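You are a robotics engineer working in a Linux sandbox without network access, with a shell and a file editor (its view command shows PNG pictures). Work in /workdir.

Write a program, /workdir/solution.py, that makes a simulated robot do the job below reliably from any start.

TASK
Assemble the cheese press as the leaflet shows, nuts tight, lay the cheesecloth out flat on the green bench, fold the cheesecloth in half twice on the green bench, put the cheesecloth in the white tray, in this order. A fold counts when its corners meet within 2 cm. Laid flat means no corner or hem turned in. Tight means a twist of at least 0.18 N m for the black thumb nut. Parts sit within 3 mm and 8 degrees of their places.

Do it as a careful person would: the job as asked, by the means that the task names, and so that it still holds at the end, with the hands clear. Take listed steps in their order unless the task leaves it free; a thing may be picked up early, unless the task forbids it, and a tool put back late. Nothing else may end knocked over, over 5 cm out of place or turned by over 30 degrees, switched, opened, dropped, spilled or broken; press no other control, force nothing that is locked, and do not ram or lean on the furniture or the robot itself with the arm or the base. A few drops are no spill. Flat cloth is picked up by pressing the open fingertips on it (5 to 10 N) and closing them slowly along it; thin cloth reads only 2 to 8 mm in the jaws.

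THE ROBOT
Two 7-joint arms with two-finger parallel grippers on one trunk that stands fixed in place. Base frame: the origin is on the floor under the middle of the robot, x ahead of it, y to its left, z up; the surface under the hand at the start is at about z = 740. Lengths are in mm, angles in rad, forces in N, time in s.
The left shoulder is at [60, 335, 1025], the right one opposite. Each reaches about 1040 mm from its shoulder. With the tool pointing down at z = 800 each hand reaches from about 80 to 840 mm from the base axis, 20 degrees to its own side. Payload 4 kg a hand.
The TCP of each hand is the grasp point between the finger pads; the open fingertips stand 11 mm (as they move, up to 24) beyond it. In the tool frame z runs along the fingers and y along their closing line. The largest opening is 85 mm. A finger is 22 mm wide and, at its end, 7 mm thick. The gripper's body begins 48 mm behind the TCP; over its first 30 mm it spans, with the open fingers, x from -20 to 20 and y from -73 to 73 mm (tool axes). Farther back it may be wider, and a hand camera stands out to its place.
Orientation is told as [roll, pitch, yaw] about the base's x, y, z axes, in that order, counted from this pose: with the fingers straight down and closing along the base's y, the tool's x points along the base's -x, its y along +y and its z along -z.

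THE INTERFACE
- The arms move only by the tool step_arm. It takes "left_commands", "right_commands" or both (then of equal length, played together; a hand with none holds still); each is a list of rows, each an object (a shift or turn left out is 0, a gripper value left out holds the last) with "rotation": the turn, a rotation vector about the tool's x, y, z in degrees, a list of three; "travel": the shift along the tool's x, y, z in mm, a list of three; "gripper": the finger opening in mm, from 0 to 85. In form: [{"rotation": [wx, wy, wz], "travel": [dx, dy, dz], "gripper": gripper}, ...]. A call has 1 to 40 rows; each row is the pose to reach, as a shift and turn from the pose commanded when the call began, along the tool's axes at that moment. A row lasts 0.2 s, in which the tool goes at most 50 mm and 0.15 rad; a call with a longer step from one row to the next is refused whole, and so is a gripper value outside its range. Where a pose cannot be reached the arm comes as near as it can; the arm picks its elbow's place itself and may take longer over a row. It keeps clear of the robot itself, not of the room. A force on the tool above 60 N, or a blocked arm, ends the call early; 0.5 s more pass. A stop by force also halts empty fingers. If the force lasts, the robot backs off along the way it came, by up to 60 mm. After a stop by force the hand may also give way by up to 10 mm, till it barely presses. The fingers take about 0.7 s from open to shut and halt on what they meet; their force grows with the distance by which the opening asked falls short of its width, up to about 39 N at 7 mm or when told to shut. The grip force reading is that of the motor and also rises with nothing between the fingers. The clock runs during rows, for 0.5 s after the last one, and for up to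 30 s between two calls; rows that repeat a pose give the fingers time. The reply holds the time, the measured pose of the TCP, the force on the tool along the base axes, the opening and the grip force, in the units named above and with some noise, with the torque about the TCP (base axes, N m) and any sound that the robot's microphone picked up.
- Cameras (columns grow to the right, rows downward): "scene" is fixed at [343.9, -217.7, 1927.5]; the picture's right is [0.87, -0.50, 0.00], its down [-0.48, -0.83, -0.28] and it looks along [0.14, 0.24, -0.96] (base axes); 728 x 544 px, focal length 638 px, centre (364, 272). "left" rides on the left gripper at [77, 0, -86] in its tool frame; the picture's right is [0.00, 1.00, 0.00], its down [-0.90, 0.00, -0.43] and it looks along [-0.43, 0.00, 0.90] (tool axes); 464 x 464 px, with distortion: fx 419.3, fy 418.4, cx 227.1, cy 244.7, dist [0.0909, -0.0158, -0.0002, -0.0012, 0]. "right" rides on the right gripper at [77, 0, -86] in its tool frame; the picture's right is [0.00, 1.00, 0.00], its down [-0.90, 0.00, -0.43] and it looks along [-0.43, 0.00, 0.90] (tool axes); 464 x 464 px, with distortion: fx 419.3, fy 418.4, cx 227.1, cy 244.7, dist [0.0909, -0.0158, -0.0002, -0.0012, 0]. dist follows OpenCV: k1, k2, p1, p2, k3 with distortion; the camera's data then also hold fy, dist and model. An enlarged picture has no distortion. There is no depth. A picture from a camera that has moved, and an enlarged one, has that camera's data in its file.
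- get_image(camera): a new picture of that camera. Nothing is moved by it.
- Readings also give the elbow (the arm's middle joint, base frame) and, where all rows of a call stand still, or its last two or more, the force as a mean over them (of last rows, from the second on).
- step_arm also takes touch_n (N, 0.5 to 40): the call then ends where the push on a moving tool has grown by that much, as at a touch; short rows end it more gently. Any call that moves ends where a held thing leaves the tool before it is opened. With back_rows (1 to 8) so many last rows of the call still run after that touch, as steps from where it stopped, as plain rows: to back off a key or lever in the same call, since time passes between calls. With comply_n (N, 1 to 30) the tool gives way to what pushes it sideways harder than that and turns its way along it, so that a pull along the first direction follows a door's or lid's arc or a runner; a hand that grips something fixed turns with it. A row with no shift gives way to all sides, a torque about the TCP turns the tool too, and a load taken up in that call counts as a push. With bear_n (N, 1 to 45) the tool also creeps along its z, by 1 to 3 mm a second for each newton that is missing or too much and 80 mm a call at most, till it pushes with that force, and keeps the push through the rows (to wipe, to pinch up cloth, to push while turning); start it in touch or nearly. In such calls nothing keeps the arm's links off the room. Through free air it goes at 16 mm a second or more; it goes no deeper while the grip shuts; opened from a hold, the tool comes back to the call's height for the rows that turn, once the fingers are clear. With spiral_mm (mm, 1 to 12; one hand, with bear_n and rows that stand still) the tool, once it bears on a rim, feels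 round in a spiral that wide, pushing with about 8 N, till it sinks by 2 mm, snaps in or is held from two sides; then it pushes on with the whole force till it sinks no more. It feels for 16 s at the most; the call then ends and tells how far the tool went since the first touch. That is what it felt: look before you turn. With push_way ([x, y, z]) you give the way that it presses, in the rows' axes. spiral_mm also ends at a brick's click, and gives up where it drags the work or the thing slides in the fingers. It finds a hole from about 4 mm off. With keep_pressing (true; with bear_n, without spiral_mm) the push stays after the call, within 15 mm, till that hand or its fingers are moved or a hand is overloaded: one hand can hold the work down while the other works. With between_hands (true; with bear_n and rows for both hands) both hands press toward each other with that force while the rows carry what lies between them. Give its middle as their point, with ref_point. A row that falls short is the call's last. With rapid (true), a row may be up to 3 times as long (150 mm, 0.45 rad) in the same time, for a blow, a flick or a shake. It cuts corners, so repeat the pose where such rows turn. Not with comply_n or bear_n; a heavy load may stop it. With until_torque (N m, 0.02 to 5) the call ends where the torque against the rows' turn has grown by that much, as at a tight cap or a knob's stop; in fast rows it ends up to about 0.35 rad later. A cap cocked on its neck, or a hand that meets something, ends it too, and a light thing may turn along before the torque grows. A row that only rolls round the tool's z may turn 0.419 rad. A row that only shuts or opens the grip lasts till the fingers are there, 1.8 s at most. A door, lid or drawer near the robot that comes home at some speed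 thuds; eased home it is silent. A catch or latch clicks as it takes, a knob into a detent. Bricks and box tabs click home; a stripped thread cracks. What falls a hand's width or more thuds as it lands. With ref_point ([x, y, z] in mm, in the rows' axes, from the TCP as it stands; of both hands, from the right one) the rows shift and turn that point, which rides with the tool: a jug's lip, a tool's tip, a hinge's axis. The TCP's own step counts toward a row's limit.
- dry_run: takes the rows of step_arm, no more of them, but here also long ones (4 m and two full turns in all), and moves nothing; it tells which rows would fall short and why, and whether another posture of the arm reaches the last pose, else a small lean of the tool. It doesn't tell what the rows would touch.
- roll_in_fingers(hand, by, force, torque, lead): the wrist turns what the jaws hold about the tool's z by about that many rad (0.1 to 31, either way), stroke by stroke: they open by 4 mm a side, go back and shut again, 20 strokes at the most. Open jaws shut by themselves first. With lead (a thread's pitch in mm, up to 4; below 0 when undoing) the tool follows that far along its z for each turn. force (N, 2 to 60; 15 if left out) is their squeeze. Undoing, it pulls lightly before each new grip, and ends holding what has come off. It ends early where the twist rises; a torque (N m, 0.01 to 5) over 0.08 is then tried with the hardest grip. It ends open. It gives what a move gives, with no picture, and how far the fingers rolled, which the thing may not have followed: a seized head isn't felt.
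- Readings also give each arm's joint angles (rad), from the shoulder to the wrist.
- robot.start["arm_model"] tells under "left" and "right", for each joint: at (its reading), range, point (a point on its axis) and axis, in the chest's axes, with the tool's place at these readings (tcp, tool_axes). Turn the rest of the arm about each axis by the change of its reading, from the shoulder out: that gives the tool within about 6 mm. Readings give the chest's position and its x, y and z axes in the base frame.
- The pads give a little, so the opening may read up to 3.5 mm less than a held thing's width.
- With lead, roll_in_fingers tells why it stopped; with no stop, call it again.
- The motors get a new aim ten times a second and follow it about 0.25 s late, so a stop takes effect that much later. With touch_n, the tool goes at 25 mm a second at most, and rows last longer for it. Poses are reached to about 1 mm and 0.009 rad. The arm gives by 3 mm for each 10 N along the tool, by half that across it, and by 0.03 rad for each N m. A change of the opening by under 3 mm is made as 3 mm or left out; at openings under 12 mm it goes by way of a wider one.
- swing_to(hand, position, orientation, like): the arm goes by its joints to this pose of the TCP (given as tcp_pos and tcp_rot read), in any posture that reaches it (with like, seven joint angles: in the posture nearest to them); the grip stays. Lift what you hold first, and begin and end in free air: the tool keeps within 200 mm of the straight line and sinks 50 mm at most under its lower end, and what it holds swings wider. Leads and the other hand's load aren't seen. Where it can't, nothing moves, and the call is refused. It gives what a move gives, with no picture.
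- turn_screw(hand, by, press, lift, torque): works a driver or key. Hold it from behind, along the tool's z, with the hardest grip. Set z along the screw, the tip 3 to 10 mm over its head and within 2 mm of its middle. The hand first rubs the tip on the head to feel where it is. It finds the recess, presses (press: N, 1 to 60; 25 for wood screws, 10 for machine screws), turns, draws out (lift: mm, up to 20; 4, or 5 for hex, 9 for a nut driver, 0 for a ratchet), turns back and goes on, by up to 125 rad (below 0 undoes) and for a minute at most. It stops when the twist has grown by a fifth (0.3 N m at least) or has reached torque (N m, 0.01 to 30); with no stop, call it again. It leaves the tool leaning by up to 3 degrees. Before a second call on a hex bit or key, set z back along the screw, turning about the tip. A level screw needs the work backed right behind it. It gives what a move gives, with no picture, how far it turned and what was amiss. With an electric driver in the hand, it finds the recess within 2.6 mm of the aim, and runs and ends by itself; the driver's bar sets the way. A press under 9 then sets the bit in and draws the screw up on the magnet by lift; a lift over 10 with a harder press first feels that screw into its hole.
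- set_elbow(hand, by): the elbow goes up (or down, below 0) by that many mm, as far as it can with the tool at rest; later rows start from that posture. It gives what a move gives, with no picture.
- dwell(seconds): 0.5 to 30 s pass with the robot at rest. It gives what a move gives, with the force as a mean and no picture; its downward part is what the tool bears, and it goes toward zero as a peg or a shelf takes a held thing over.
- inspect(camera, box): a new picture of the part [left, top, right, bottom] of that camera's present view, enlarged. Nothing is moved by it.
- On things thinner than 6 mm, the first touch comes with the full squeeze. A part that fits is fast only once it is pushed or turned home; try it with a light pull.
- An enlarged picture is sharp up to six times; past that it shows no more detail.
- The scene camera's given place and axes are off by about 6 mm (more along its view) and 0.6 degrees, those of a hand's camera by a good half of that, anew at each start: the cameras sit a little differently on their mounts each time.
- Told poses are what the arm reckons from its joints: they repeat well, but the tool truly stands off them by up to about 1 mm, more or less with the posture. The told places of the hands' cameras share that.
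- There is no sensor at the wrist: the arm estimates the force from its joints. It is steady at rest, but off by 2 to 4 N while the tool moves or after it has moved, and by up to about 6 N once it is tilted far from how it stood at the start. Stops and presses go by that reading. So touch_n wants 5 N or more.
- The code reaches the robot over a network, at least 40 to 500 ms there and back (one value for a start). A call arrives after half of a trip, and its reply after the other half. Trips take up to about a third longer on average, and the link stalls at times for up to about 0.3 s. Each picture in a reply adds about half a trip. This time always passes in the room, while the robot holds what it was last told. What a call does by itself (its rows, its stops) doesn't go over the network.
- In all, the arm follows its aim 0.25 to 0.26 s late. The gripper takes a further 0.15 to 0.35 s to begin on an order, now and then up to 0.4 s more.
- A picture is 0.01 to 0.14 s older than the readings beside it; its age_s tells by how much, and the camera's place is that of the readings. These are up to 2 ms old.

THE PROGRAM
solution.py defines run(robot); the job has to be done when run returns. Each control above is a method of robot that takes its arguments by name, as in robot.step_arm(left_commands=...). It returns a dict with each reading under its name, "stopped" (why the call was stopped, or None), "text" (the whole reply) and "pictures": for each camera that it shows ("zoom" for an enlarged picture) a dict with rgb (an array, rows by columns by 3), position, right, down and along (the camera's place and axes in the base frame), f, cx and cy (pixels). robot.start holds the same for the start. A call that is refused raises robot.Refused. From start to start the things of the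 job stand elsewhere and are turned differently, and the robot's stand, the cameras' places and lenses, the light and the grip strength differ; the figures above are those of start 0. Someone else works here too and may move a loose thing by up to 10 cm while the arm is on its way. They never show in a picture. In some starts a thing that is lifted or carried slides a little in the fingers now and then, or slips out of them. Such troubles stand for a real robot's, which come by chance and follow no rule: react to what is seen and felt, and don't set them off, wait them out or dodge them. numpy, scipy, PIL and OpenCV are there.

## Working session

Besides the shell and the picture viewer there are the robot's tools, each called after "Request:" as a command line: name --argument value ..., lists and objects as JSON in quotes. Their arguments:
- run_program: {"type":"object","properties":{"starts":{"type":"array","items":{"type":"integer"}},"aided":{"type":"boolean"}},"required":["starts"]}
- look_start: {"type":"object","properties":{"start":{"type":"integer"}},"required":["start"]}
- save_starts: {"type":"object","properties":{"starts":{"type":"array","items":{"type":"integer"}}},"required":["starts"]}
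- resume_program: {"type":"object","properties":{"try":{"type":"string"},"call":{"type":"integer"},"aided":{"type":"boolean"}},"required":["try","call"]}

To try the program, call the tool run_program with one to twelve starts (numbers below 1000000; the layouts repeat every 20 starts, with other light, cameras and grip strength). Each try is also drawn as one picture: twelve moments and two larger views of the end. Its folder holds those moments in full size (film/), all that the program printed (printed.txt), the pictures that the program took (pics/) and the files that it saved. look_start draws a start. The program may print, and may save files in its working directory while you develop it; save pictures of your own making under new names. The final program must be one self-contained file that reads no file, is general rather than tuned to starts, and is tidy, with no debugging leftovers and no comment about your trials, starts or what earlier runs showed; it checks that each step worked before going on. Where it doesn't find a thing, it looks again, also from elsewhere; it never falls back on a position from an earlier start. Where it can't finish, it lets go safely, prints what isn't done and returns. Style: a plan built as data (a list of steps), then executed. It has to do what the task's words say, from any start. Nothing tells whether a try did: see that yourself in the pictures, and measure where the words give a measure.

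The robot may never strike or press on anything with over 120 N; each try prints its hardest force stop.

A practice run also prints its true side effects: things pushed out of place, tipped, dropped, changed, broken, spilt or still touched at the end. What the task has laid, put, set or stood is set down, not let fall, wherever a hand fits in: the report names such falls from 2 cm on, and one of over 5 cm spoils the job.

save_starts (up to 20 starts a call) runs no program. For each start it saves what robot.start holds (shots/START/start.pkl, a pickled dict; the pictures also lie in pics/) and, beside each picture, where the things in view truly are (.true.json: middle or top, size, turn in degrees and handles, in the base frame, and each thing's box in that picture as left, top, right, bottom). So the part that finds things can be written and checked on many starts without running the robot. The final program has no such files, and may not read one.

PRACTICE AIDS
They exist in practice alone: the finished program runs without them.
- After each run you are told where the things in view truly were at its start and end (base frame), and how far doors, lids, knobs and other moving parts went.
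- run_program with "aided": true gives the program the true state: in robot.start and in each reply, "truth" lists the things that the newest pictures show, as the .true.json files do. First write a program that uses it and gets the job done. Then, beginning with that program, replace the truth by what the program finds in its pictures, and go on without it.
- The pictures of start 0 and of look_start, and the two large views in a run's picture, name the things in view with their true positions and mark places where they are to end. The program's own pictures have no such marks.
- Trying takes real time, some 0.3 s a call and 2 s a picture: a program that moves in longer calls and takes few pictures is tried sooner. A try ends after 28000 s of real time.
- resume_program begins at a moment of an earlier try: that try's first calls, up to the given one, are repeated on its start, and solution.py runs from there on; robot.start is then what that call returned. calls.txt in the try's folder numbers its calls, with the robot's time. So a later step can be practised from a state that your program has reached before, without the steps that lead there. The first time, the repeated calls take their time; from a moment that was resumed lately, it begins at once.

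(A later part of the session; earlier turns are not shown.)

```bash
cd /workdir; cat dev/10_core.py; cat dev/80_exec.py; cat dev/35_job.py
```

```text
"""Assemble the cheese press, then spread, fold and put away the cheesecloth.

Lengths are in mm and angles in rad, in the robot's base frame unless a name says otherwise.
"""
import math
from dataclasses import dataclass, field

import cv2
import numpy as np
from scipy import ndimage
from scipy.optimize import least_squares
from scipy.spatial.transform import Rotation

PI = math.pi
HANDS = ("left", "right")
SIDE = {"left": 1.0, "right": -1.0}
UP = np.array([0.0, 0.0, 1.0])
FINGERS_DOWN = np.diag([-1.0, 1.0, -1.0])
BENCH = 740.0
TRAVEL_Z = 975.0


class Trouble(Exception):
    """A step did not work out; it may be tried again."""


class Spoilt(Trouble):
    """The work of earlier steps is lost too."""


# ---------------------------------------------------------------- geometry

def vec(*values):
    return np.array(values, float)


def norm(v):
    return float(np.linalg.norm(v))


def unit(v):
    return np.asarray(v, float) / max(norm(v), 1e-9)


def at_height(point, z):
    return vec(point[0], point[1], z)


def heading(v):
    return math.atan2(v[1], v[0])


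def along(angle):
    return vec(math.cos(angle), math.sin(angle), 0.0)


def wrap(angle, period=2 * PI):
    return (angle + period / 2) % period - period / 2


def turned(rotvec):
    return Rotation.from_rotvec(rotvec).as_matrix()


def about_z(angle):
    return turned(UP * angle)


def rotvec_of(matrix):
    return Rotation.from_matrix(matrix).as_rotvec()


def swing(a, b):
    """The smallest rotation, as a vector, that takes direction a to direction b."""
    axis = np.cross(a, b)
    return unit(axis) * math.atan2(norm(axis), float(np.dot(a, b)))


@dataclass
class Frame:
    """A rigid placement: origin p, and the axes as the columns of R."""
    p: np.ndarray
    R: np.ndarray = field(default_factory=lambda: np.eye(3))

    def __matmul__(self, other):
        return Frame(self.p + self.R @ other.p, self.R @ other.R)

    def inverse(self):
        return Frame(-self.R.T @ self.p, self.R.T)

    def place(self, points):
        return np.asarray(points, float) @ self.R.T + self.p

    def local(self, points):
        return (np.asarray(points, float) - self.p) @ self.R

    def nudged(self, step):
        return Frame(self.p + step[:3], turned(step[3:6]) @ self.R)

    @property
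    def yaw(self):
        return heading(self.R[:, 0])

    @property
    def tilt(self):
        return math.acos(min(1.0, abs(self.R[2, 2])))


@dataclass
class Pose:
    """A tool pose. Its yaw is not wrapped: 0 and 2 pi are the two ends of the wrist's travel."""
    p: np.ndarray
    yaw: float = PI
    lean: np.ndarray = field(default_factory=lambda: np.zeros(3))

    @staticmethod
    def of(frame, near_yaw):
        lean = swing(-UP, frame.R[:, 2])
        yaw = heading((turned(-lean) @ frame.R @ FINGERS_DOWN)[:, 0])
        return Pose(frame.p.copy(), near_yaw + wrap(yaw - near_yaw), lean)

    @property
    def frame(self):
        return Frame(self.p, turned(self.lean) @ about_z(self.yaw) @ FINGERS_DOWN)

    def shifted(self, shift):
        return Pose(self.p + shift, self.yaw, self.lean)

    def at(self, z):
        return Pose(at_height(self.p, z), self.yaw, self.lean)

    def toward(self, other, share):
        return Pose(self.p + (other.p - self.p) * share, self.yaw + (other.yaw - self.yaw) * share,
                    self.lean + (other.lean - self.lean) * share)


def shoulder(hand):
    return vec(60.0, 335.0 * SIDE[hand], 1025.0)


def easy_yaw(hand, point):
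    """The yaw at which the wrist is in the middle of its travel over this point."""
    return PI + heading(point - shoulder(hand))


def nearest_yaw(yaw, wanted, period=2 * PI):
    return wanted + wrap(yaw - wanted, period)


def stretch(hand, pose):
    """How far the wrist is from the shoulder in this pose."""
    return norm(pose.p - 310 * pose.frame.R[:, 2] - shoulder(hand))


def within_reach(hand, pose):
    """The pose, leaning toward the shoulder or away from it as far as the arm needs."""
    inward = np.cross(UP, unit(at_height(shoulder(hand) - pose.p, 0)))
    way = inward if stretch(hand, pose) > 500 else -inward
    for angle in np.arange(0, 1.2, 0.02):
        leaning = Pose(pose.p, pose.yaw, pose.lean + way * angle)
        if 248 < stretch(hand, leaning) < 724:
            break
    return leaning


# ---------------------------------------------------------------- the arms

class Arms:
    """Moves the two arms in base-frame poses and keeps their latest readings."""

    def __init__(self, robot):
        self.robot = robot
        self.reading = robot.start
        self.aim = {}
        for hand in HANDS:
            self.resync(hand)

    def call(self, name, **arguments):
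        try:
            reply = getattr(self.robot, name)(**arguments)
        except self.robot.Refused as refusal:
            raise Trouble(f"{name} was refused: {refusal}") from refusal
        if "left_tcp_pos" in reply:
            self.reading = reply
        return reply

    def tool(self, hand):
        turn = Rotation.from_euler("xyz", self.reading[hand + "_tcp_rot"]).as_matrix()
        return Frame(vec(*self.reading[hand + "_tcp_pos"]), turn @ FINGERS_DOWN)

    def joints(self, hand):
        return vec(*self.reading[hand + "_joint angles"])

    def gap(self, hand):
        return float(self.reading[hand + "_finger_gap"])

    def force(self, hand):
        return vec(*self.reading.get(hand + "_mean force", self.reading[hand + "_ft_force"]))

    def resync(self, hand):
        """Takes the measured pose as the aim. The last joint tells how far the wrist is wound."""
        tool = self.tool(hand)
        self.aim[hand] = Pose.of(tool, easy_yaw(hand, tool.p) - SIDE[hand] * self.joints(hand)[6])

    def rows(self, hand, poses, grips=None):
        start = self.aim[hand].frame.inverse()
        rows = []
        for i, pose in enumerate(poses):
            step = start @ pose.frame
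            rows.append({"travel": step.p.tolist(), "rotation": np.degrees(rotvec_of(step.R)).tolist()})
            if grips is not None and grips[i] is not None:
                rows[-1]["gripper"] = float(grips[i])
        return rows

    def play(self, paths, grips=None, **options):
        """Runs one pose a row for each hand in paths. Returns why it was stopped, or None."""
        for first in range(0, len(next(iter(paths.values()))), 40):
            part = slice(first, first + 40)
            commands = {hand + "_commands": self.rows(hand, path[part], grips and grips[part])
                        for hand, path in paths.items()}
            reply = self.call("step_arm", **commands, **options)
            stopped = reply["stopped"] or ("out of reach" if "out of reach" in reply["text"] else None)
            for hand, path in paths.items():
                self.aim[hand] = path[part][-1]
                if stopped or "bear_n" in options:
                    self.resync(hand)
            if stopped:
                return stopped
        return None

    def trace(self, routes, speed):
        """Cuts routes (equally many way poses for each hand) into rows."""
        paths = {hand: [] for hand in routes}
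        here = {hand: self.aim[hand] for hand in routes}
        for goals in zip(*routes.values()):
            count = 1
            for hand, goal in zip(routes, goals):
                turn = abs(goal.yaw - here[hand].yaw) + norm(goal.lean - here[hand].lean)
                count = max(count, math.ceil(norm(goal.p - here[hand].p) / (0.2 * speed)), math.ceil(turn / 0.14))
            for hand, goal in zip(routes, goals):
                paths[hand] += [here[hand].toward(goal, (i + 1) / count) for i in range(count)]
                here[hand] = goal
        return paths

    def move_both(self, routes, speed=230.0, grip=None, rest=0, **options):
        paths = self.trace(routes, speed)
        paths = {hand: path + path[-1:] * rest for hand, path in paths.items()}
        count = len(next(iter(paths.values())))
        return self.play(paths, None if grip is None else [grip] * count, **options)

    def move(self, hand, *route, **options):
        return self.move_both({hand: route}, **options)

    def grip(self, hand, opening):
        return self.play({hand: [self.aim[hand]] * 2}, [opening] * 2)

    def settle(self, hand, pose):
        """Goes to the pose and takes out what the readings show of the remaining error."""
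        self.move(hand, pose, speed=100)
        for _ in range(3):
            tool, aim = Pose.of(self.tool(hand), pose.yaw), self.aim[hand]
            if norm((tool.p - pose.p)[:2]) < 0.3 and abs(tool.yaw - pose.yaw) < 0.003:
                return
            self.move(hand, Pose(aim.p + pose.p - tool.p, aim.yaw + pose.yaw - tool.yaw, aim.lean))

    def lower(self, hand, z, touch=7.0, speed=25.0):
        """Feels its way straight down to z. Returns how far above z it ended."""
        self.move(hand, self.aim[hand].at(z), speed=speed, touch_n=touch)
        return self.tool(hand).p[2] - z

    def press_down(self, paths, force, grips=None, **options):
        """Runs the paths while the hands push down with this force."""
        frame = self.aim[next(iter(paths))].frame
        return self.play(paths, grips, bear_n=force, push_way=(frame.R.T @ -UP).tolist(), **options)

    def crossing(self, hand, pose, height):
        """A route to the pose that goes up to this height, across and down."""
        here = self.aim[hand]
        top = [here.at(max(here.p[2], height)), pose.at(max(pose.p[2], height))]
        return [within_reach(hand, way) for way in top] + [pose]

    def travel(self, hand, pose, height=TRAVEL_Z, **options):
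        stopped = self.move(hand, *self.crossing(hand, pose, height), **options)
        if stopped and norm(self.tool(hand).p - pose.p) > 8:
            raise Trouble(f"the {hand} hand did not get through: {stopped}")

    def swing(self, hand, pose):
        """Goes to the pose by the joints, through free air, and ends with the elbow a little outward."""
        bearing = SIDE[hand] * heading(pose.p - shoulder(hand))
        twist = SIDE[hand] * (pose.yaw - easy_yaw(hand, pose.p))
        turn = Rotation.from_matrix(pose.frame.R @ FINGERS_DOWN).as_euler("xyz")
        self.call("swing_to", hand=hand, position=pose.p.tolist(), orientation=turn.tolist(),
                  like=[-bearing - 0.5, 0.6, -0.7, 1.4, 0.35, 1.3, -twist - 0.3])
        self.resync(hand)

    def rise(self, height, hands=HANDS):
        low = [hand for hand in hands if self.aim[hand].p[2] < height - 5]
        if low:
            self.move_both({hand: [within_reach(hand, self.aim[hand].at(height))] for hand in low})

    def park(self, hands=HANDS):
        """Takes the arms out of the scene camera's way."""
        spots = {hand: Pose(vec(400, 620 * SIDE[hand], 1020), PI + 0.7 * SIDE[hand]) for hand in hands}
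        away = [hand for hand in hands if norm(self.aim[hand].p - spots[hand].p) > 8]
        self.rise(TRAVEL_Z, away)
        for hand in sorted(away, key=lambda hand: self.aim[hand].p[0]):
            try:
                self.swing(hand, spots[hand])
            except Trouble:
                self.move(hand, within_reach(hand, self.aim[hand].shifted(vec(0, 200 * SIDE[hand], 0))))
                self.swing(hand, spots[hand])


# ---------------------------------------------------------------- the plan

@dataclass
class Step:
    """One step of the plan. Its action checks its own result and raises Trouble if that is not right.

    If the trouble has spoilt earlier work, the plan goes back by so many steps.
    """
    name: str
    action: object
    arguments: tuple = ()
    back: int = 0
    tries: int = 4


PLAN = [
    Step("find the base", find_base),
    Step("bring the base within reach", bring_in_reach),
    Step("stand the hoop on the base", install, (HOOP_PART,)),
    Step("put the follower in the hoop", install, (FOLLOWER_PART,)),
    Step("put the bar on the rods", install, (BAR_PART,)),
    Step("start the first nut", install, (NUT_PART, -ROD_X)),
    Step("start the second nut", install, (NUT_PART, ROD_X)),
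    Step("tighten the nuts", tighten_nuts),
    Step("make room for the cloth", make_room),
    Step("lay the cloth out flat", lay_flat, tries=6),
    Step("fold the cloth in half", fold_once, back=1),
    Step("fold the cloth in half again", fold_again, back=2),
    Step("put the tray back in its place", return_tray),
    Step("put the cloth in the tray", put_in_tray),
]


def recover(job):
    """Sets down what is carried and takes the hands up, open, from wherever they were stopped."""
    arms = job.arms
    for hand in HANDS:
        arms.resync(hand)
    if job.carried is not None:
        part = job.carried[0]
        arms.grip("left", 0)
        if arms.gap("left") > part.width - 3.5:
            set_down(job)
        job.carried = None
    pinched_at, job.pinched_at = job.pinched_at, {}
    if any(holds_cloth(job, hand) and arms.aim[hand].p[2] > pose.p[2] + 25 for hand, pose in pinched_at.items()):
        carry(job, *({hand: pose.shifted(UP * up) for hand, pose in pinched_at.items()} for up in (70, 20)), speed=100)
    if "right_still pressing with" in arms.reading:
        release_base(job)
    for hand in HANDS:
        if arms.tool(hand).p[2] < 930:
            arms.grip(hand, min(85.0, max(arms.gap(hand) + 14, 30)))
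            arms.move(hand, within_reach(hand, arms.aim[hand].at(950)), speed=120)


def attempt(job, name, action, *arguments):
    """Runs the action. Returns the trouble that it met, or None."""
    try:
        action(job, *arguments)
    except (Trouble, ValueError, TypeError, IndexError) as trouble:
        print(f"{name}: {trouble}")
        return trouble
    return None


def execute(job, plan):
    """Carries out the steps in their order, trying again after trouble. Returns those that are not done."""
    index, failures = 0, [0] * len(plan)
    while index < len(plan):
        step = plan[index]
        trouble = attempt(job, step.name, step.action, *step.arguments)
        if trouble is None:
            index += 1
            continue
        attempt(job, "let go", recover)
        failures[index] += 1
        if failures[index] >= step.tries:
            break
        if isinstance(trouble, Spoilt):
            index -= step.back
    return plan[index:]


def run(robot):
    job = Job(robot)
    left_over = execute(job, PLAN)
    if left_over:
        attempt(job, "put the tray back", return_tray)
        attempt(job, "let go", recover)
        print("Not done: " + "; ".join(step.name for step in left_over))
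    else:
        print("Done: the press is assembled and the folded cloth lies in the tray.")


# ---------------------------------------------------------------- what the robot knows

GRID = 5.0
GROUND = np.stack(np.meshgrid(np.arange(200, 900, GRID), np.arange(-400, 600, GRID), BENCH, indexing="ij"), -1)[:, :, 0]


class Job:
    """The arms, the cameras and what has been found so far."""

    def __init__(self, robot):
        self.arms = Arms(robot)
        self.scene = View(self.arms.call("get_image", camera="scene")["pictures"]["scene"])
        self.mounts = {camera: np.zeros(6) for camera in ("scene", *HANDS)}
        self.landmarks = []
        self.overview = None
        self.base = None
        self.fitted = []
        self.loose_nuts = []
        self.carried = None
        self.wound = {-ROD_X: 0.0, ROD_X: 0.0}
        self.tray_aside = np.zeros(3)
        self.pinched_at = {}
        self.folded = False

    def look(self, hand):
        picture = self.arms.call("get_image", camera=hand)["pictures"][hand]
        return View(picture, self.mounts[hand], [(fingers(self.arms.gap(hand)), self.arms.tool(hand))])

    def zoom(self, centre, half_x, half_y):
        """An enlarged scene picture of this part of the bench."""
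        corners = [at_height(centre, BENCH + 20) + vec(a * half_x, b * half_y, 0) for a in (-1, 1) for b in (-1, 1)]
        pixels = self.scene.pixels(np.array(corners))
        box = np.clip([*pixels.min(0), *pixels.max(0)], 0, [*self.scene.size] * 2)
        reply = self.arms.call("inspect", camera="scene", box=[int(value) for value in box])
        return View(reply["pictures"]["zoom"], self.mounts["scene"])

    def survey(self):
        """Parks the arms and takes a picture of the whole bench."""
        self.arms.park()
        self.overview = View(self.arms.call("get_image", camera="scene")["pictures"]["scene"], self.mounts["scene"])
        return self.overview

    def add_landmark(self, seen, true):
        """Corrects the scene camera by a point that it showed at seen and a hand's camera at true."""
        self.scene.remount(self.mounts["scene"])
        self.landmarks.append((self.scene.pixels(seen), true))
        pixels, points = (np.array(part) for part in zip(*self.landmarks))

        def misses(mount):
            self.scene.remount(mount)
            return np.r_[np.arcsinh((self.scene.pixels(points) - pixels).ravel() / 0.7), mount / (2 * MOUNT_DOUBT)]

        self.mounts["scene"] = least_squares(misses, np.zeros(6), x_scale=MOUNT_DOUBT).x
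        self.scene.remount(self.mounts["scene"])

    def room(self, also_free=None):
        """For each place of GROUND, how far it is from all but bare bench; below zero where it is covered."""
        pixels = self.overview.pixels(GROUND)
        tints = sample(self.overview.bench_tints(2.0), pixels)
        bare = (tints[..., 0] < 0.17) & (np.abs(tints[..., 1] + 0.02) < 0.1)
        if also_free is not None:
            bare |= sample(also_free, pixels) > 0
        bare = np.pad(cleaned(bare & self.overview.shows(pixels)), 1)
        return GRID * (ndimage.distance_transform_edt(bare) - ndimage.distance_transform_edt(1 - bare))[1:-1, 1:-1]

    def free_spot(self, footprint):
        """A level frame on bare bench in the left hand's easy reach, with room for these (x, radius) discs."""
        room = self.room()
        distance = np.linalg.norm((GROUND - shoulder("left"))[..., :2], axis=-1)
        awkward = 0.5 * np.maximum(np.abs(distance - 470) - 170, 0) + 0.01 * distance
        for rod in rods_of(self.base):
            awkward += np.maximum(125 - np.linalg.norm(GROUND - rod, axis=-1), 0)
        choices = []
        for yaw in np.arange(12) * PI / 12:
            spare = np.min([ndimage.shift(room, -along(yaw)[:2] * x / GRID, order=0) - radius for x, radius in footprint], axis=0)
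            rating = np.minimum(spare, 20) - awkward
            choices.append((rating.max(), GROUND.reshape(-1, 3)[rating.argmax()], yaw))
        _, place, yaw = max(choices, key=lambda choice: choice[0])
        return Frame(place, about_z(yaw))
```

```bash
cd /workdir; cat dev/40_press.py; cat dev/30_parts.py
```

```text
# ---------------------------------------------------------------- the press: finding things

@dataclass(eq=False)
class Part:
    """A part of the press and how it is handled. Heights are counted from its underside.

    The fingers close on width, aside from its axis, with their tips at the height tips. In the base's frame
    it meets its guide at the height mouth and ends at the height seat. It may hang askew in the hand by slack.
    """
    kind: Kind
    width: float
    aside: float
    tips: float
    mouth: float
    seat: float
    slack: float
    footprint: tuple

    @property
    def opening(self):
        return self.width + 20


HOOP_PART = Part(HOOP, width=4.3, aside=41, tips=29, mouth=29, seat=23, slack=0.06, footprint=((0, 55),))
FOLLOWER_PART = Part(FOLLOWER, width=32, aside=0, tips=45, mouth=75, seat=29, slack=0.06, footprint=((0, 50),))
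BAR_PART = Part(BAR, width=30, aside=0, tips=2, mouth=ROD_TOP, seat=99, slack=0.11,
                footprint=((-80, 25), (-45, 25), (0, 42), (45, 25), (80, 25)))
NUT_PART = Part(NUT, width=32, aside=0, tips=5, mouth=ROD_TOP, seat=124, slack=0.12, footprint=((0, 42),))
NUT_RUN = 36.0
NUT_PITCH = 1.25
NUT_TORQUE = 0.35
PRESS_AREA = vec(520, 200, BENCH), 420


def over(point, height, yaw=None):
    """The left hand's pose above a point."""
    yaw = easy_yaw("left", point) if yaw is None else yaw
    return within_reach("left", Pose(at_height(point, height), yaw))


def look_from(job, pose, **options):
    job.arms.travel("left", pose, **options)
    return job.look("left")


def with_press(job, view):
    """Tells the view which parts already stand on the base."""
    view.blockers += [(part.kind.shape, job.base @ Frame(vec(x, 0, part.seat))) for part, x in job.fitted]
    return view


def sight_base(job, view, slack=1.0):
    """Corrects the base's place by this picture. Returns whether it shows the base there."""
    frame = fit([view], BASE.shape, job.base, vec(slack, slack, 0.1, 1e-4, 1e-4, slack / 120), (4 + 3 * slack, 5, 4, 3, 2, 2))
    choices = [(frame, agreement([view], BASE.shape, frame) + 0.05)]
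    if choices[0][1] < 0.55:
        choices.append(find_nearby(view, BASE, job.base, 25))
    frame, rating = max(choices, key=lambda choice: choice[1])
    if rating > 0.5:
        job.base = Frame(at_height(frame.p, BENCH), about_z(frame.yaw))
    return rating > 0.5


def find_base(job):
    """Finds the base from afar and then from above. The first time, this also calibrates the cameras."""
    for seen in find_from_afar(job.survey(), BASE, *PRESS_AREA)[:2]:
        centre = easy_yaw("left", seen.p)
        view = look_from(job, over(seen.p + along(centre) * -20, 965))
        view.blockers += [(part.kind.shape, seen @ Frame(vec(x, 0, part.seat))) for part, x in job.fitted]
        frame, rating = find_nearby(view, BASE, seen, 45)
        if rating < 0.35:
            continue
        if job.base is None:
            views = [view] + [look_from(job, over(frame.p - along(yaw) * 20, height, yaw), height=945)
                              for yaw, height in ((centre + 2.1, 945), (centre - 2.1, 965))]
            frame = fit(views, BASE.shape, frame, vec(8, 8, 0.3, 1e-3, 1e-3, 0.1), (14, 10, 6, 4, 3, 2, 2), job.mounts["left"])
            if agreement(views, BASE.shape, frame) < 0.55:
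                job.mounts["left"][:] = 0
                continue
            job.add_landmark(seen.place(UP * 23), frame.place(UP * 23))
        elif wrap(frame.yaw - job.base.yaw) ** 2 > (PI / 2) ** 2:
            frame = frame @ Frame(np.zeros(3), about_z(PI))
        job.base = frame
        return
    raise Trouble("the base was not found")


def inspect_press(job, x=0.0):
    """A picture of the press from above the place x, with the base's place checked."""
    for _ in range(2):
        spot = job.base.place(vec(x, 0, 0))
        yaw = nearest_yaw(job.base.yaw + PI / 2, easy_yaw("left", spot), PI)
        view = with_press(job, look_from(job, over(spot + along(yaw) * -15, 960, yaw), height=950))
        if sight_base(job, view, slack=3.0):
            return view
        find_base(job)
    raise Trouble("the base cannot be made out")


def rods_of(base):
    return [base.place(vec(x, 0, 0)) for x in (-ROD_X, ROD_X)]


def bring_in_reach(job):
    """Slides the bare base, held by its round boss, till the left hand can stand upright over both rods."""
    def range_of(base):
        return max(norm((rod - shoulder("left"))[:2]) for rod in rods_of(base))

    if range_of(job.base) < 688:
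        return
    arms = job.arms
    away = at_height(job.base.p - shoulder("left"), 0)
    shift = unit(away) * min(0.0, 666 - norm(away))
    for turn in np.linspace(0, wrap(heading(away) + PI / 2 - job.base.yaw, PI), 13):
        if range_of(Frame(job.base.p + shift, about_z(job.base.yaw + turn))) < 676:
            break
    yaw = nearest_yaw(job.base.yaw + PI / 4, easy_yaw("left", job.base.p) - turn / 2, PI / 2)
    grasp = within_reach("left", Pose(job.base.p + UP * (23 + fingertip(85)), yaw))
    arms.travel("left", within_reach("left", grasp.shifted(UP * 130)), grip=85)
    arms.move("left", grasp.shifted(UP * 15), speed=100)
    arms.lower("left", grasp.p[2] - 3)
    arms.move("left", arms.aim["left"].shifted(UP * (fingertip(76) - fingertip(85) + 0.7)), grip=85)
    arms.grip("left", 0)
    if arms.gap("left") > 70:
        arms.move("left", Pose(arms.aim["left"].p + shift, yaw + turn, grasp.lean), speed=40)
    arms.grip("left", 85)
    arms.move("left", within_reach("left", arms.aim["left"].shifted(UP * 140)), speed=120)
    find_base(job)
    if range_of(job.base) > 692:
        raise Trouble("the base is still out of reach")


def elbow_room(job, pose, opening):
    """The least distance of the hand from the base's rods, and of its fingers from the loose nuts."""
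    def flat(points):
        return pose.frame.local(np.array([at_height(point, pose.p[2]) for point in points]).reshape(-1, 3))[:, :2]

    hand = [((77, 0), 34), ((0, 0), 48), ((0, 48), 30), ((0, -48), 30)]
    room = [norm(rod - centre) - radius for rod in flat(rods_of(job.base)) for centre, radius in hand]
    nuts = [nut for nut in flat([nut.p for nut in job.loose_nuts]) if norm(nut) > 22]
    return min(room + [norm(nut - (0, side * (opening / 2 + 4))) - 24 for nut in nuts for side in (-1, 1)])


def grasp_for(job, part, frame):
    """The pose in which the left hand takes a part that lies at frame."""
    axis, easy, lean = frame.R[:, 2], easy_yaw("left", frame.p), np.zeros(3)
    if part.kind.period:
        choices = [(frame.yaw + turn, shift) for turn in (0, PI) for shift in (0, -30, 30)]
        lean = swing(UP, axis) * 0.4 * (frame.tilt > part.slack)
    elif frame.tilt > part.slack:
        choices = [(heading(axis) + turn, 0) for turn in (0, PI)]
    else:
        choices = [(easy + turn * PI / 6, 0) for turn in range(-4, 5)]
    rated = []
    for yaw, shift in choices:
        pinched = frame.place(vec(shift, 0, part.tips + 6)) + along(yaw + PI / 2) * part.aside
        pose = Pose(pinched + turned(lean) @ UP * (fingertip(part.width) - 6), nearest_yaw(yaw, easy), lean)
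        twist = abs(pose.yaw - easy)
        rated.append((min(elbow_room(job, pose, part.opening), 6) - twist - 0.2 * abs(shift) - 100 * (twist > 2.6), pose))
    return within_reach("left", max(rated, key=lambda item: item[0])[1])


def home_in(job, part, guess):
    """Follows a part with the hand's camera till the hand stands over its grasp. Returns its frame, or None."""
    frame, last = guess, None
    for looks in range(4):
        grasp = grasp_for(job, part, frame)
        if looks and norm((grasp.p - last.p)[:2]) < 8 and abs(grasp.yaw - last.yaw) < 0.25:
            return frame
        if looks == 3:
            return None
        height = grasp.p[2] + 45 + part.kind.spread
        view = look_from(job, over(grasp.p - along(grasp.yaw) * 0.2 * part.kind.spread, height, grasp.yaw),
                         height=height if looks else TRAVEL_Z, grip=85)
        frame, rating = find_nearby(view, part.kind, frame, 30)
        if rating < 0.5:
            return None
        last = grasp


def find_part(job, part):
    """Finds a loose part and leaves the left hand above it."""
    def loose(kind):
        found = find_from_afar(job.overview, kind, *PRESS_AREA)
        taken = [job.scene.pixels(job.base.place(vec(x, 0, other.seat + other.kind.shape.face))) for other, x in job.fitted]
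        return [frame for frame in found
                if all(norm(job.scene.pixels(frame.place(UP * kind.shape.face)) - pixel) > 9 for pixel in taken)]

    job.survey()
    job.loose_nuts = loose(NUT)[:2]
    for seen in loose(part.kind)[:4]:
        frame = home_in(job, part, seen)
        if frame is not None:
            top = UP * part.kind.shape.face
            if frame.tilt < part.slack and norm((frame.p - seen.p)[:2]) < 12:
                job.add_landmark(job.scene.on_level(job.scene.pixels(seen.place(top)), frame.place(top)[2]), frame.place(top))
            return frame
    raise Trouble(f"no loose {part.kind.name} was found")


# ---------------------------------------------------------------- the press: putting parts in place

def take(job, part, frame):
    """Picks the part up, and notes where it sits in the tool's frame."""
    arms = job.arms
    grasp = grasp_for(job, part, frame)
    arms.move("left", grasp.shifted(UP * 45), grasp.shifted(UP * 30), grip=part.opening)
    short = arms.lower("left", grasp.p[2])
    if short > 9:
        raise Trouble(f"something is in the way of the fingers at the {part.kind.name}")
    if short > 1.5:
        arms.move("left", arms.aim["left"].shifted(UP * 2))
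    arms.grip("left", 0)
    if not part.width - 3.5 < arms.gap("left") < part.width + 7:
        raise Trouble(f"the fingers missed the {part.kind.name}")
    job.carried = part, arms.tool("left").inverse() @ frame
    if arms.move("left", arms.aim["left"].shifted(UP * 30), speed=80) or arms.gap("left") < part.width - 3.5:
        raise Trouble(f"the {part.kind.name} slipped")


def let_go(job, part):
    job.arms.grip("left", part.opening)
    job.carried = None
    job.arms.move("left", within_reach("left", job.arms.aim["left"].shifted(UP * 45)), speed=120)


def pose_for(held, target):
    """The left hand's pose that brings the part, held so, to target."""
    return Pose.of(target @ held.inverse(), easy_yaw("left", target.p))


def upright(held):
    """The frame of a round part, turned about its own axis so that its x lies along the tool's."""
    axis = held.R[:, 2]
    ahead = unit(vec(-1, 0, 0) + axis * axis[0])
    return Frame(held.p, np.column_stack([ahead, np.cross(axis, ahead), axis]))


def set_down(job):
    """Stands the carried part on a free spot of the bench. Returns about where it is then."""
    part, held = job.carried
    spot = job.free_spot(part.footprint)
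    yaw = nearest_yaw(spot.yaw, easy_yaw("left", spot.p), PI)
    held = upright(held)
    level = pose_for(held, Frame(spot.p, about_z(yaw)))
    pose = Pose(level.p, yaw, level.lean * min(1.0, 0.2 / max(norm(level.lean), 0.2)))
    pose = within_reach("left", pose.shifted(spot.p - (pose.frame @ held).p))
    job.arms.travel("left", pose.shifted(UP * 22))
    job.arms.lower("left", pose.p[2] - 4, touch=6)
    let_go(job, part)
    return Frame(spot.p, about_z(yaw))


def fetch(job, part, frame=None):
    """Gets the part square into the hand. One that lies tilted or awkwardly is first stood on the bench."""
    for _ in range(3):
        frame = frame or find_part(job, part)
        take(job, part, frame)
        if job.carried[1].tilt < part.slack:
            return
        frame = home_in(job, part, set_down(job))
    raise Trouble(f"the {part.kind.name} does not lie level")


def sight_held(job, view):
    """Measures how the carried part sits in the hand now."""
    part, held = job.carried
    tool = job.arms.tool("left")
    tilt = 0.015 if part is NUT_PART else 0.05
    doubt = vec(2, 2, 1.5, tilt, tilt, 0.02 if part.kind.period else 1e-3)
    frames = [fit([view], part.kind.shape, tool @ Frame(held.p + vec(x, 0, z), held.R), doubt, (12, 9, 6, 4, 3, 2, 2))
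              for x, z in ((0, 0), (3, 0), (-3, 0), (0, 4))]
    ratings = [agreement([view], part.kind.shape, frame) - 0.005 * norm(tool.local(frame.p) - held.p) for frame in frames]
    frame = frames[int(np.argmax(ratings))]
    job.carried = part, upright(tool.inverse() @ frame)
    view.blockers.append((part.kind.shape, frame))
    if max(ratings) < 0.35 or job.carried[1].tilt > 2 * part.slack:
        raise Trouble(f"the {part.kind.name} has shifted in the fingers")


def insert(job, part, x):
    """Lowers the carried part onto its seat at the place x along the base, and lets go."""
    arms = job.arms

    def pose_at(height):
        place = job.base.place(vec(x, 0, height))
        yaw = nearest_yaw(job.base.yaw + (PI / 2 if part is NUT_PART else 0), easy_yaw("left", place), PI)
        return pose_for(upright(job.carried[1]), Frame(place, about_z(yaw)))

    for attempt in range(2):
        view = look_from(job, within_reach("left", pose_at(part.mouth + 25)), height=pose_at(ROD_TOP + 25).p[2])
        sight_held(job, view)
        if sight_base(job, with_press(job, view)):
            break
        if attempt:
            raise Trouble("the base cannot be made out")
        find_base(job)
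    arms.settle("left", pose_at(part.mouth + 5))
    floor, speed = pose_at(part.seat).p[2] - 4, 10 if part is NUT_PART else 25
    short = arms.lower("left", floor, speed=speed)
    if short > 7.5:
        arms.play({"left": [arms.aim["left"]] * 2}, bear_n=10, spiral_mm=3)
        short = arms.lower("left", floor, touch=9, speed=speed)
    if part is NUT_PART:
        sight_held(job, job.look("left"))
        short = (arms.tool("left") @ job.carried[1]).p[2] - (BENCH + part.seat - 4)
    if short > 14:
        arms.move("left", pose_at(part.mouth + 10), speed=60)
        raise Trouble(f"the {part.kind.name} does not go in")
    job.fitted.append((part, x))
    let_go(job, part)


def check_seat(job, part, x):
    """Looks at the part's seat. Returns the part's frame if it lies askew there, and whether it sits right."""
    view = inspect_press(job, x)
    view.blockers.pop(1 + job.fitted.index((part, x)))
    seat, shape = job.base @ Frame(vec(x, 0, part.seat)), part.kind.shape
    doubt = vec(1.5, 1.5, 2, 0.01, 0.01, 0.01 if part.kind.period else 1e-3)
    if part is NUT_PART:
        frames = [fit([view], shape, Frame(seat.p + UP * rise), doubt) for rise in (-7, 0, 7)]
        return None, max(agreement([view], shape, frame) for frame in frames) > 0.5
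    level = fit([view], shape, seat, doubt)
    frame, rating = find_nearby(view, part.kind, seat, 25)
    if agreement([view], shape, level) > max(0.45, rating - 0.06):
        frame = level
    elif rating < 0.57:
        return None, False
    off = seat.local(frame.p)
    return frame, norm(off[:2]) < 2.7 and abs(off[2]) < 3.5 and frame.tilt < 0.06


def install(job, part, x=0.0):
    """Puts a part on the press and checks that it sits there. One left askew on its seat is put in anew."""
    frame = None
    for _ in range(3):
        if (part, x) not in job.fitted:
            fetch(job, part, frame)
            insert(job, part, x)
        frame, seated = check_seat(job, part, x)
        if seated:
            return
        job.fitted.remove((part, x))
    raise Trouble(f"the {part.kind.name} does not sit right")


# ---------------------------------------------------------------- the press: the nuts

def steady_base(job):
    """Holds the base down with the right hand's fingertips, so that it cannot turn with a nut."""
    arms = job.arms
    inspect_press(job)
    corners = [job.base.place(vec(x, y, 23)) for x in (-84, 84) for y in (-46, 46)]
    spot = min(corners, key=lambda corner: norm(corner - shoulder("right")))
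    back = unit(at_height(shoulder("right") - spot, 0))
    pose = Pose(spot + back * 15.6 + UP * 21.6, easy_yaw("right", spot), 1.05 * np.cross(UP, back))
    arms.move("left", within_reach("left", arms.aim["left"].at(1010)))
    arms.travel("right", pose.shifted(back * 70 + UP * 70), grip=0)
    arms.move("right", pose.shifted(UP * 12), pose.shifted(UP * 3), speed=100)
    arms.press_down({"right": [arms.aim["right"]] * 6}, 25, keep_pressing=True)
    if norm(arms.tool("right").p - pose.p) > 9:
        raise Trouble("the right hand did not come to rest on the base")


def release_base(job):
    arms = job.arms
    arms.resync("right")
    lifted = arms.aim["right"].shifted(UP * 12)
    arms.move("right", lifted, lifted.shifted(UP * 20 - 90 * lifted.frame.R[:, 2]), speed=100)


def turn_nut(job, x):
    """Screws a nut some way down its rod. Returns whether it has come tight on the bar."""
    arms = job.arms
    sunk = min(job.wound[x], NUT_RUN) * NUT_PITCH / (2 * PI)
    grasp = job.base.place(vec(x, 0, NUT_PART.seat - sunk + NUT_PART.tips + fingertip(NUT_PART.width)))
    arms.travel("left", Pose(grasp + UP * 35, easy_yaw("left", grasp)), height=940, grip=NUT_PART.opening - 8)
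    arms.settle("left", Pose(grasp, easy_yaw("left", grasp)))
    reply = arms.call("roll_in_fingers", hand="left", by=float(np.clip(NUT_RUN - job.wound[x], 5, 15)),
                      torque=NUT_TORQUE, lead=NUT_PITCH)
    arms.resync("left")
    let_go(job, NUT_PART)
    if "nothing" in (reply["stopped"] or ""):
        raise Trouble("the fingers missed the nut")
    job.wound[x] += reply["fingers rolled"]
    return "torque asked for" in (reply["stopped"] or "") and job.wound[x] > NUT_RUN - 12


def tighten_nuts(job):
    """Screws the two nuts down by turns, so that the bar stays level, till both are tight."""
    steady_base(job)
    tight = [False]
    for x in (-ROD_X, ROD_X) * 8:
        tight.append(turn_nut(job, x))
        if all(tight[-2:]):
            release_base(job)
            if not all(check_seat(job, NUT_PART, x)[1] for x in job.wound):
                raise Trouble("a nut is not on its rod")
            return
    raise Trouble("the nuts do not come tight")


# ---------------------------------------------------------------- the things of the job

def ring(radius, z):
    return np.array([along(i * PI / 6) * radius + UP * z for i in range(12)])


ROD_X = 72.0
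ROD_TOP = 140.0
RODS = [body for x in (-ROD_X, ROD_X) for body in (Round(3.9, 24.2, ROD_TOP, x), Round(6.9, 24.1, 24.2, x))]
BAR_HOLES = [Round(4.85, 0.2, 17.9, x) for x in (-ROD_X, ROD_X)]

BASE = Kind("base", Shape([Block((-99.6, -59.5, 3.2), (99.6, 59.5, 22.7)), Round(38.1, 22.7, 26.8), *RODS], face=22.7),
            rest=BENCH, spread=118, patch=ring(50, 23), tint=(0.39, -0.16), period=PI)
HOOP = Kind("hoop", Shape([Round(43.1, 0.8, 51.6)], [Round(38.9, 0.8, 51.6)], face=51.6),
            rest=BENCH + 9, spread=45, patch=ring(41, 52), tint=(0.14, 0.18), tilt=0.2)
FOLLOWER = Kind("follower", Shape([Round(37.5, 0.2, 13.2), Round(15.9, 13.2, 70.0)], face=13.2, spacing=3.0),
                rest=BENCH + 9, spread=45, patch=ring(27, 13), tint=(0.42, -0.18), tilt=0.2)
BAR = Kind("bar", Shape([Block((-92.1, -15.1, 0.2), (92.1, 15.1, 17.9))], BAR_HOLES, face=17.9),
           rest=BENCH + 13, spread=95, patch=segment(vec(-60, 0, 18), vec(60, 0, 18), 10)[0], tint=(0.47, 0.03),
           tilt=0.65, period=PI)
NUT = Kind("nut", Shape([Round(15.9, 5.6, 16.4)], [Round(4.05, 5.6, 16.4)], face=16.4, spacing=2.5),
           rest=BENCH + 7, spread=18, patch=ring(10, 16), tint=(0.23, 0.14), tilt=0.7)
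TRAY = Kind("tray", Shape([Block((-120, -120, 0), (120, 120, 30))], [Block((-117, -117, 4), (117, 117, 30))], face=30, spacing=8.0),
            rest=BENCH, spread=170, patch=ring(118, 30), tint=(0.17, 0.11), period=PI / 2)
```

```bash
cd /workdir; cat dev/cs5.sh; cat dev/cl4.py; cat dev/quick.py; ls -d */ | head -30; ls tries 2>/dev/null | tail -50 | tr '\n' ' '
```

```text
#!/bin/bash
for d in $(ls -d /workdir/runs/$1* | sort -V); do echo "## $(basename $d) $(cat $d/log.txt | grep -v '^ L\|^ *q \|: *$\|stops so far[^|]*$\|^ tray' | grep -v "${3:-^NONE}" | cut -c1-${2:-100}| tr '\n' ';' | sed 's/, /,/g; s/  */ /g; s/approached as far as the arm can//g') $(grep -A12 Traceback $d/printed.txt | tail -4)"; done
LAST=[None]
_call2=Arms.call
def _keepreply(self,name,**k):
    r=_call2(self,name,**k)
    if r.get('pictures') and 'truth' in r: LAST[0]=r
    return r
Arms.call=_keepreply
def truecorners():
    c=thing(LAST[0],'cheesecloth') if LAST[0] else None; return np.array(c[0]['own_corners']) if c else np.zeros((4,3))
def spreadof(K): return '%d/%d'%tuple(round(max(norm((a-b)[:n]) for a in K for b in K)) for n in(2,3))
def I(v): return np.rint(v).astype(int).tolist()
def zs(job,tag,cam='right'):
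    r=job.arms.call('get_image',camera=cam); _k[0]+=1; Image.fromarray(r['pictures'][cam]['rgb']).save(f's{_k[0]:02d}_{tag}.png')
    pickle.dump((r['pictures'][cam],job.arms.tool(cam).p,job.arms.tool(cam).R,job.arms.gap(cam),job.mounts[cam],truecorners()),open(f's{_k[0]:02d}_{tag}.pkl','wb'))
import sys
def caller(n=2):
    f=sys._getframe(n); return f.f_code.co_name
CNT={}
TAG=['']
_zoom=Job.zoom
def _z(self,*a):
    v=_zoom(self,*a); _k[0]+=1; Image.fromarray(v.rgb).save(f's{_k[0]:02d}_z{TAG[0]}.png')
    pickle.dump((LAST[0] and LAST[0]['pictures'].get('zoom'),self.mounts['scene'],truecorners()),open(f's{_k[0]:02d}_z{TAG[0]}.pkl','wb')); return v
Job.zoom=_z
_see=see_cloth
SH=[None]
def see_cloth(job,closely=False):
    who=caller(); CNT[who]=CNT.get(who,0)+1
    t={('fold_once',1):'F0',('fold_once',2):'F1',('fold_again',2):'F2',('put_in_tray',2):'T'}.get((who,CNT[who]),''); TAG[0]=t
    s=_see(job,closely); K=truecorners(); SH[0]=s
    L=s.frame.local(K); c=thing(LAST[0],'cheesecloth') if LAST[0] else None
    if t=='F0': print('F0',I(s.size),'K',*[I(l[:2]) for l in L],c and c[0]['lies_open'])
    if t=='F1': print('F1',I(s.size),'miss',I((K[0]-K[3])@s.frame.R),I((K[1]-K[2])@s.frame.R),'gap',I([s.corner_gap(c) for c in s.corners[2:]]))
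    if t in('F2','T'):
        D=(K-K.mean(0))@s.frame.R; print(t,I(s.size),'SPREAD',spreadof(K),'x',I(D[:,0]),'y',I(D[:,1]),'z',I(K[:,2]-740))
    return s
_att=attempt
def attempt(job,name,action,*a):
    CNT.clear(); return _att(job,name,action,*a)
_ch=check_holding
def check_holding(job):
    print(' g',*[job.arms.gap(h) for h in job.pinched_at]); _ch(job)
def probe(job,tag):
    zs(job,tag,'right'); D=SH[0].frame.local(truecorners())
    print(' ',tag,'x',I(D[:,0]),'y',I(D[:,1]),'z',I(D[:,2]+3))
_se=corner_shift
def corner_shift(job,known,outward):
    r=_se(job,known,outward); print(' se',I(r@SH[0].frame.R)[:2]); return r
_oa=open_along
def open_along(job,*a):
    if caller()=='fold_again': probe(job,'down')
    _oa(job,*a)
_sm=smooth_end
def smooth_end(job,*a):
    probe(job,'off'); _sm(job,*a)
_lf=Lane.find
def _find(self,job):
    r=_lf(self,job); print(' L',I(r[0].p[:2]),round(math.degrees(r[0].yaw)),round(r[1])); return r
Lane.find=_find
def _fb(job):
    if 'mock' in os.getcwd(): job.base=Frame(vec(600,280,740)); return
    job.survey(); b=thing(LAST[0],'cheese press base')[0]
    job.base=Frame(at_height(b['centre'],BENCH),about_z(math.radians(b['yaw'])))
PLAN[0].action=_fb
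_see0=_see
def _see(job,closely=False):
    s=_see0(job,False)
    if closely and 'mock' not in os.getcwd():
        K=truecorners(); n=0
        for seen in s.corners:
            t=min(K,key=lambda k:norm((k-seen)[:2]))
            if norm((t-seen)[:2])<25: job.add_landmark(job.scene.on_level(job.scene.pixels(seen),CLOTH_TOP),at_height(t,CLOTH_TOP))
        s=_see0(job,False)
    return s
__pycache__/
dev/
pics/
runs/
shots/
start0/
v/
```

```bash
cd /workdir; cat dev/main_f1.py; cat dev/main_e1.py | head -80; cat dev/g.py
```

```text
def run(robot):
    t0=time.time(); job=resumed(robot); g=job.arms; v=variant(); op,force=[(84,10),(84,38),(50,38)][v%3]
    print('V',op,force,time.strftime('%H:%M:%S'))
    s=see_cloth(job); X,Y,_=s.frame.R.T; o=s.frame.yaw-PI/2
    E,F=(at_height(p,BENCH+2) for p in s.span(0,0))
    n=Nip(E+X*16,o,-1,0)
    try:
        pinch(job,{'right':n},op,force,14); probe(job,'a')
        carry(job,{'right':n.moved(0,30).pose('right')},speed=60,rest=1); probe(job,'b'); print(g.gap('right'))
    except Trouble as t: print(t)
    print('real',round(time.time()-t0),'robot',g.reading['time_s'])
N=startno()
FORCE={25,26,32,18}
_fo=fold_once
def forced(job):
    _fo(job)
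    if N in FORCE: FORCE.discard(N); raise Spoilt('forced')
if 'mock' in os.getcwd():
    Sheet.measures=lambda *a:True; Sheet.lies_flat=True; Sheet.corner_gap=lambda *a:0
    def fb(job): job.base=Frame(vec(600,280,740))
    PLAN[0].action=fb; PLAN[12].action=fb
PLAN[10].action=forced
PLAN=PLAN[:1]+PLAN[8:]
import sys,glob
from PIL import Image, ImageDraw
# usage: g.py run px percol-tags starts...
run,px,tags=sys.argv[1],int(sys.argv[2]),sys.argv[3].split(','); starts=sys.argv[4:] or sorted((d.split('start')[1] for d in glob.glob(f'/workdir/runs/{run}_*')),key=int)
W=Image.new('RGB',(px*len(starts),px*len(tags)))
for i,s in enumerate(starts):
    for j,t in enumerate(tags):
        fs=sorted(glob.glob(f'/workdir/runs/{run}_start{s}/s*_{t}.png'))
        if not fs: continue
        im=Image.open(fs[-1]); im.thumbnail((px,px)); ImageDraw.Draw(im).text((3,3),f'{s} {t}',fill='magenta'); W.paste(im,(i*px,j*px))
W.save('/workdir/v/a.png')
```

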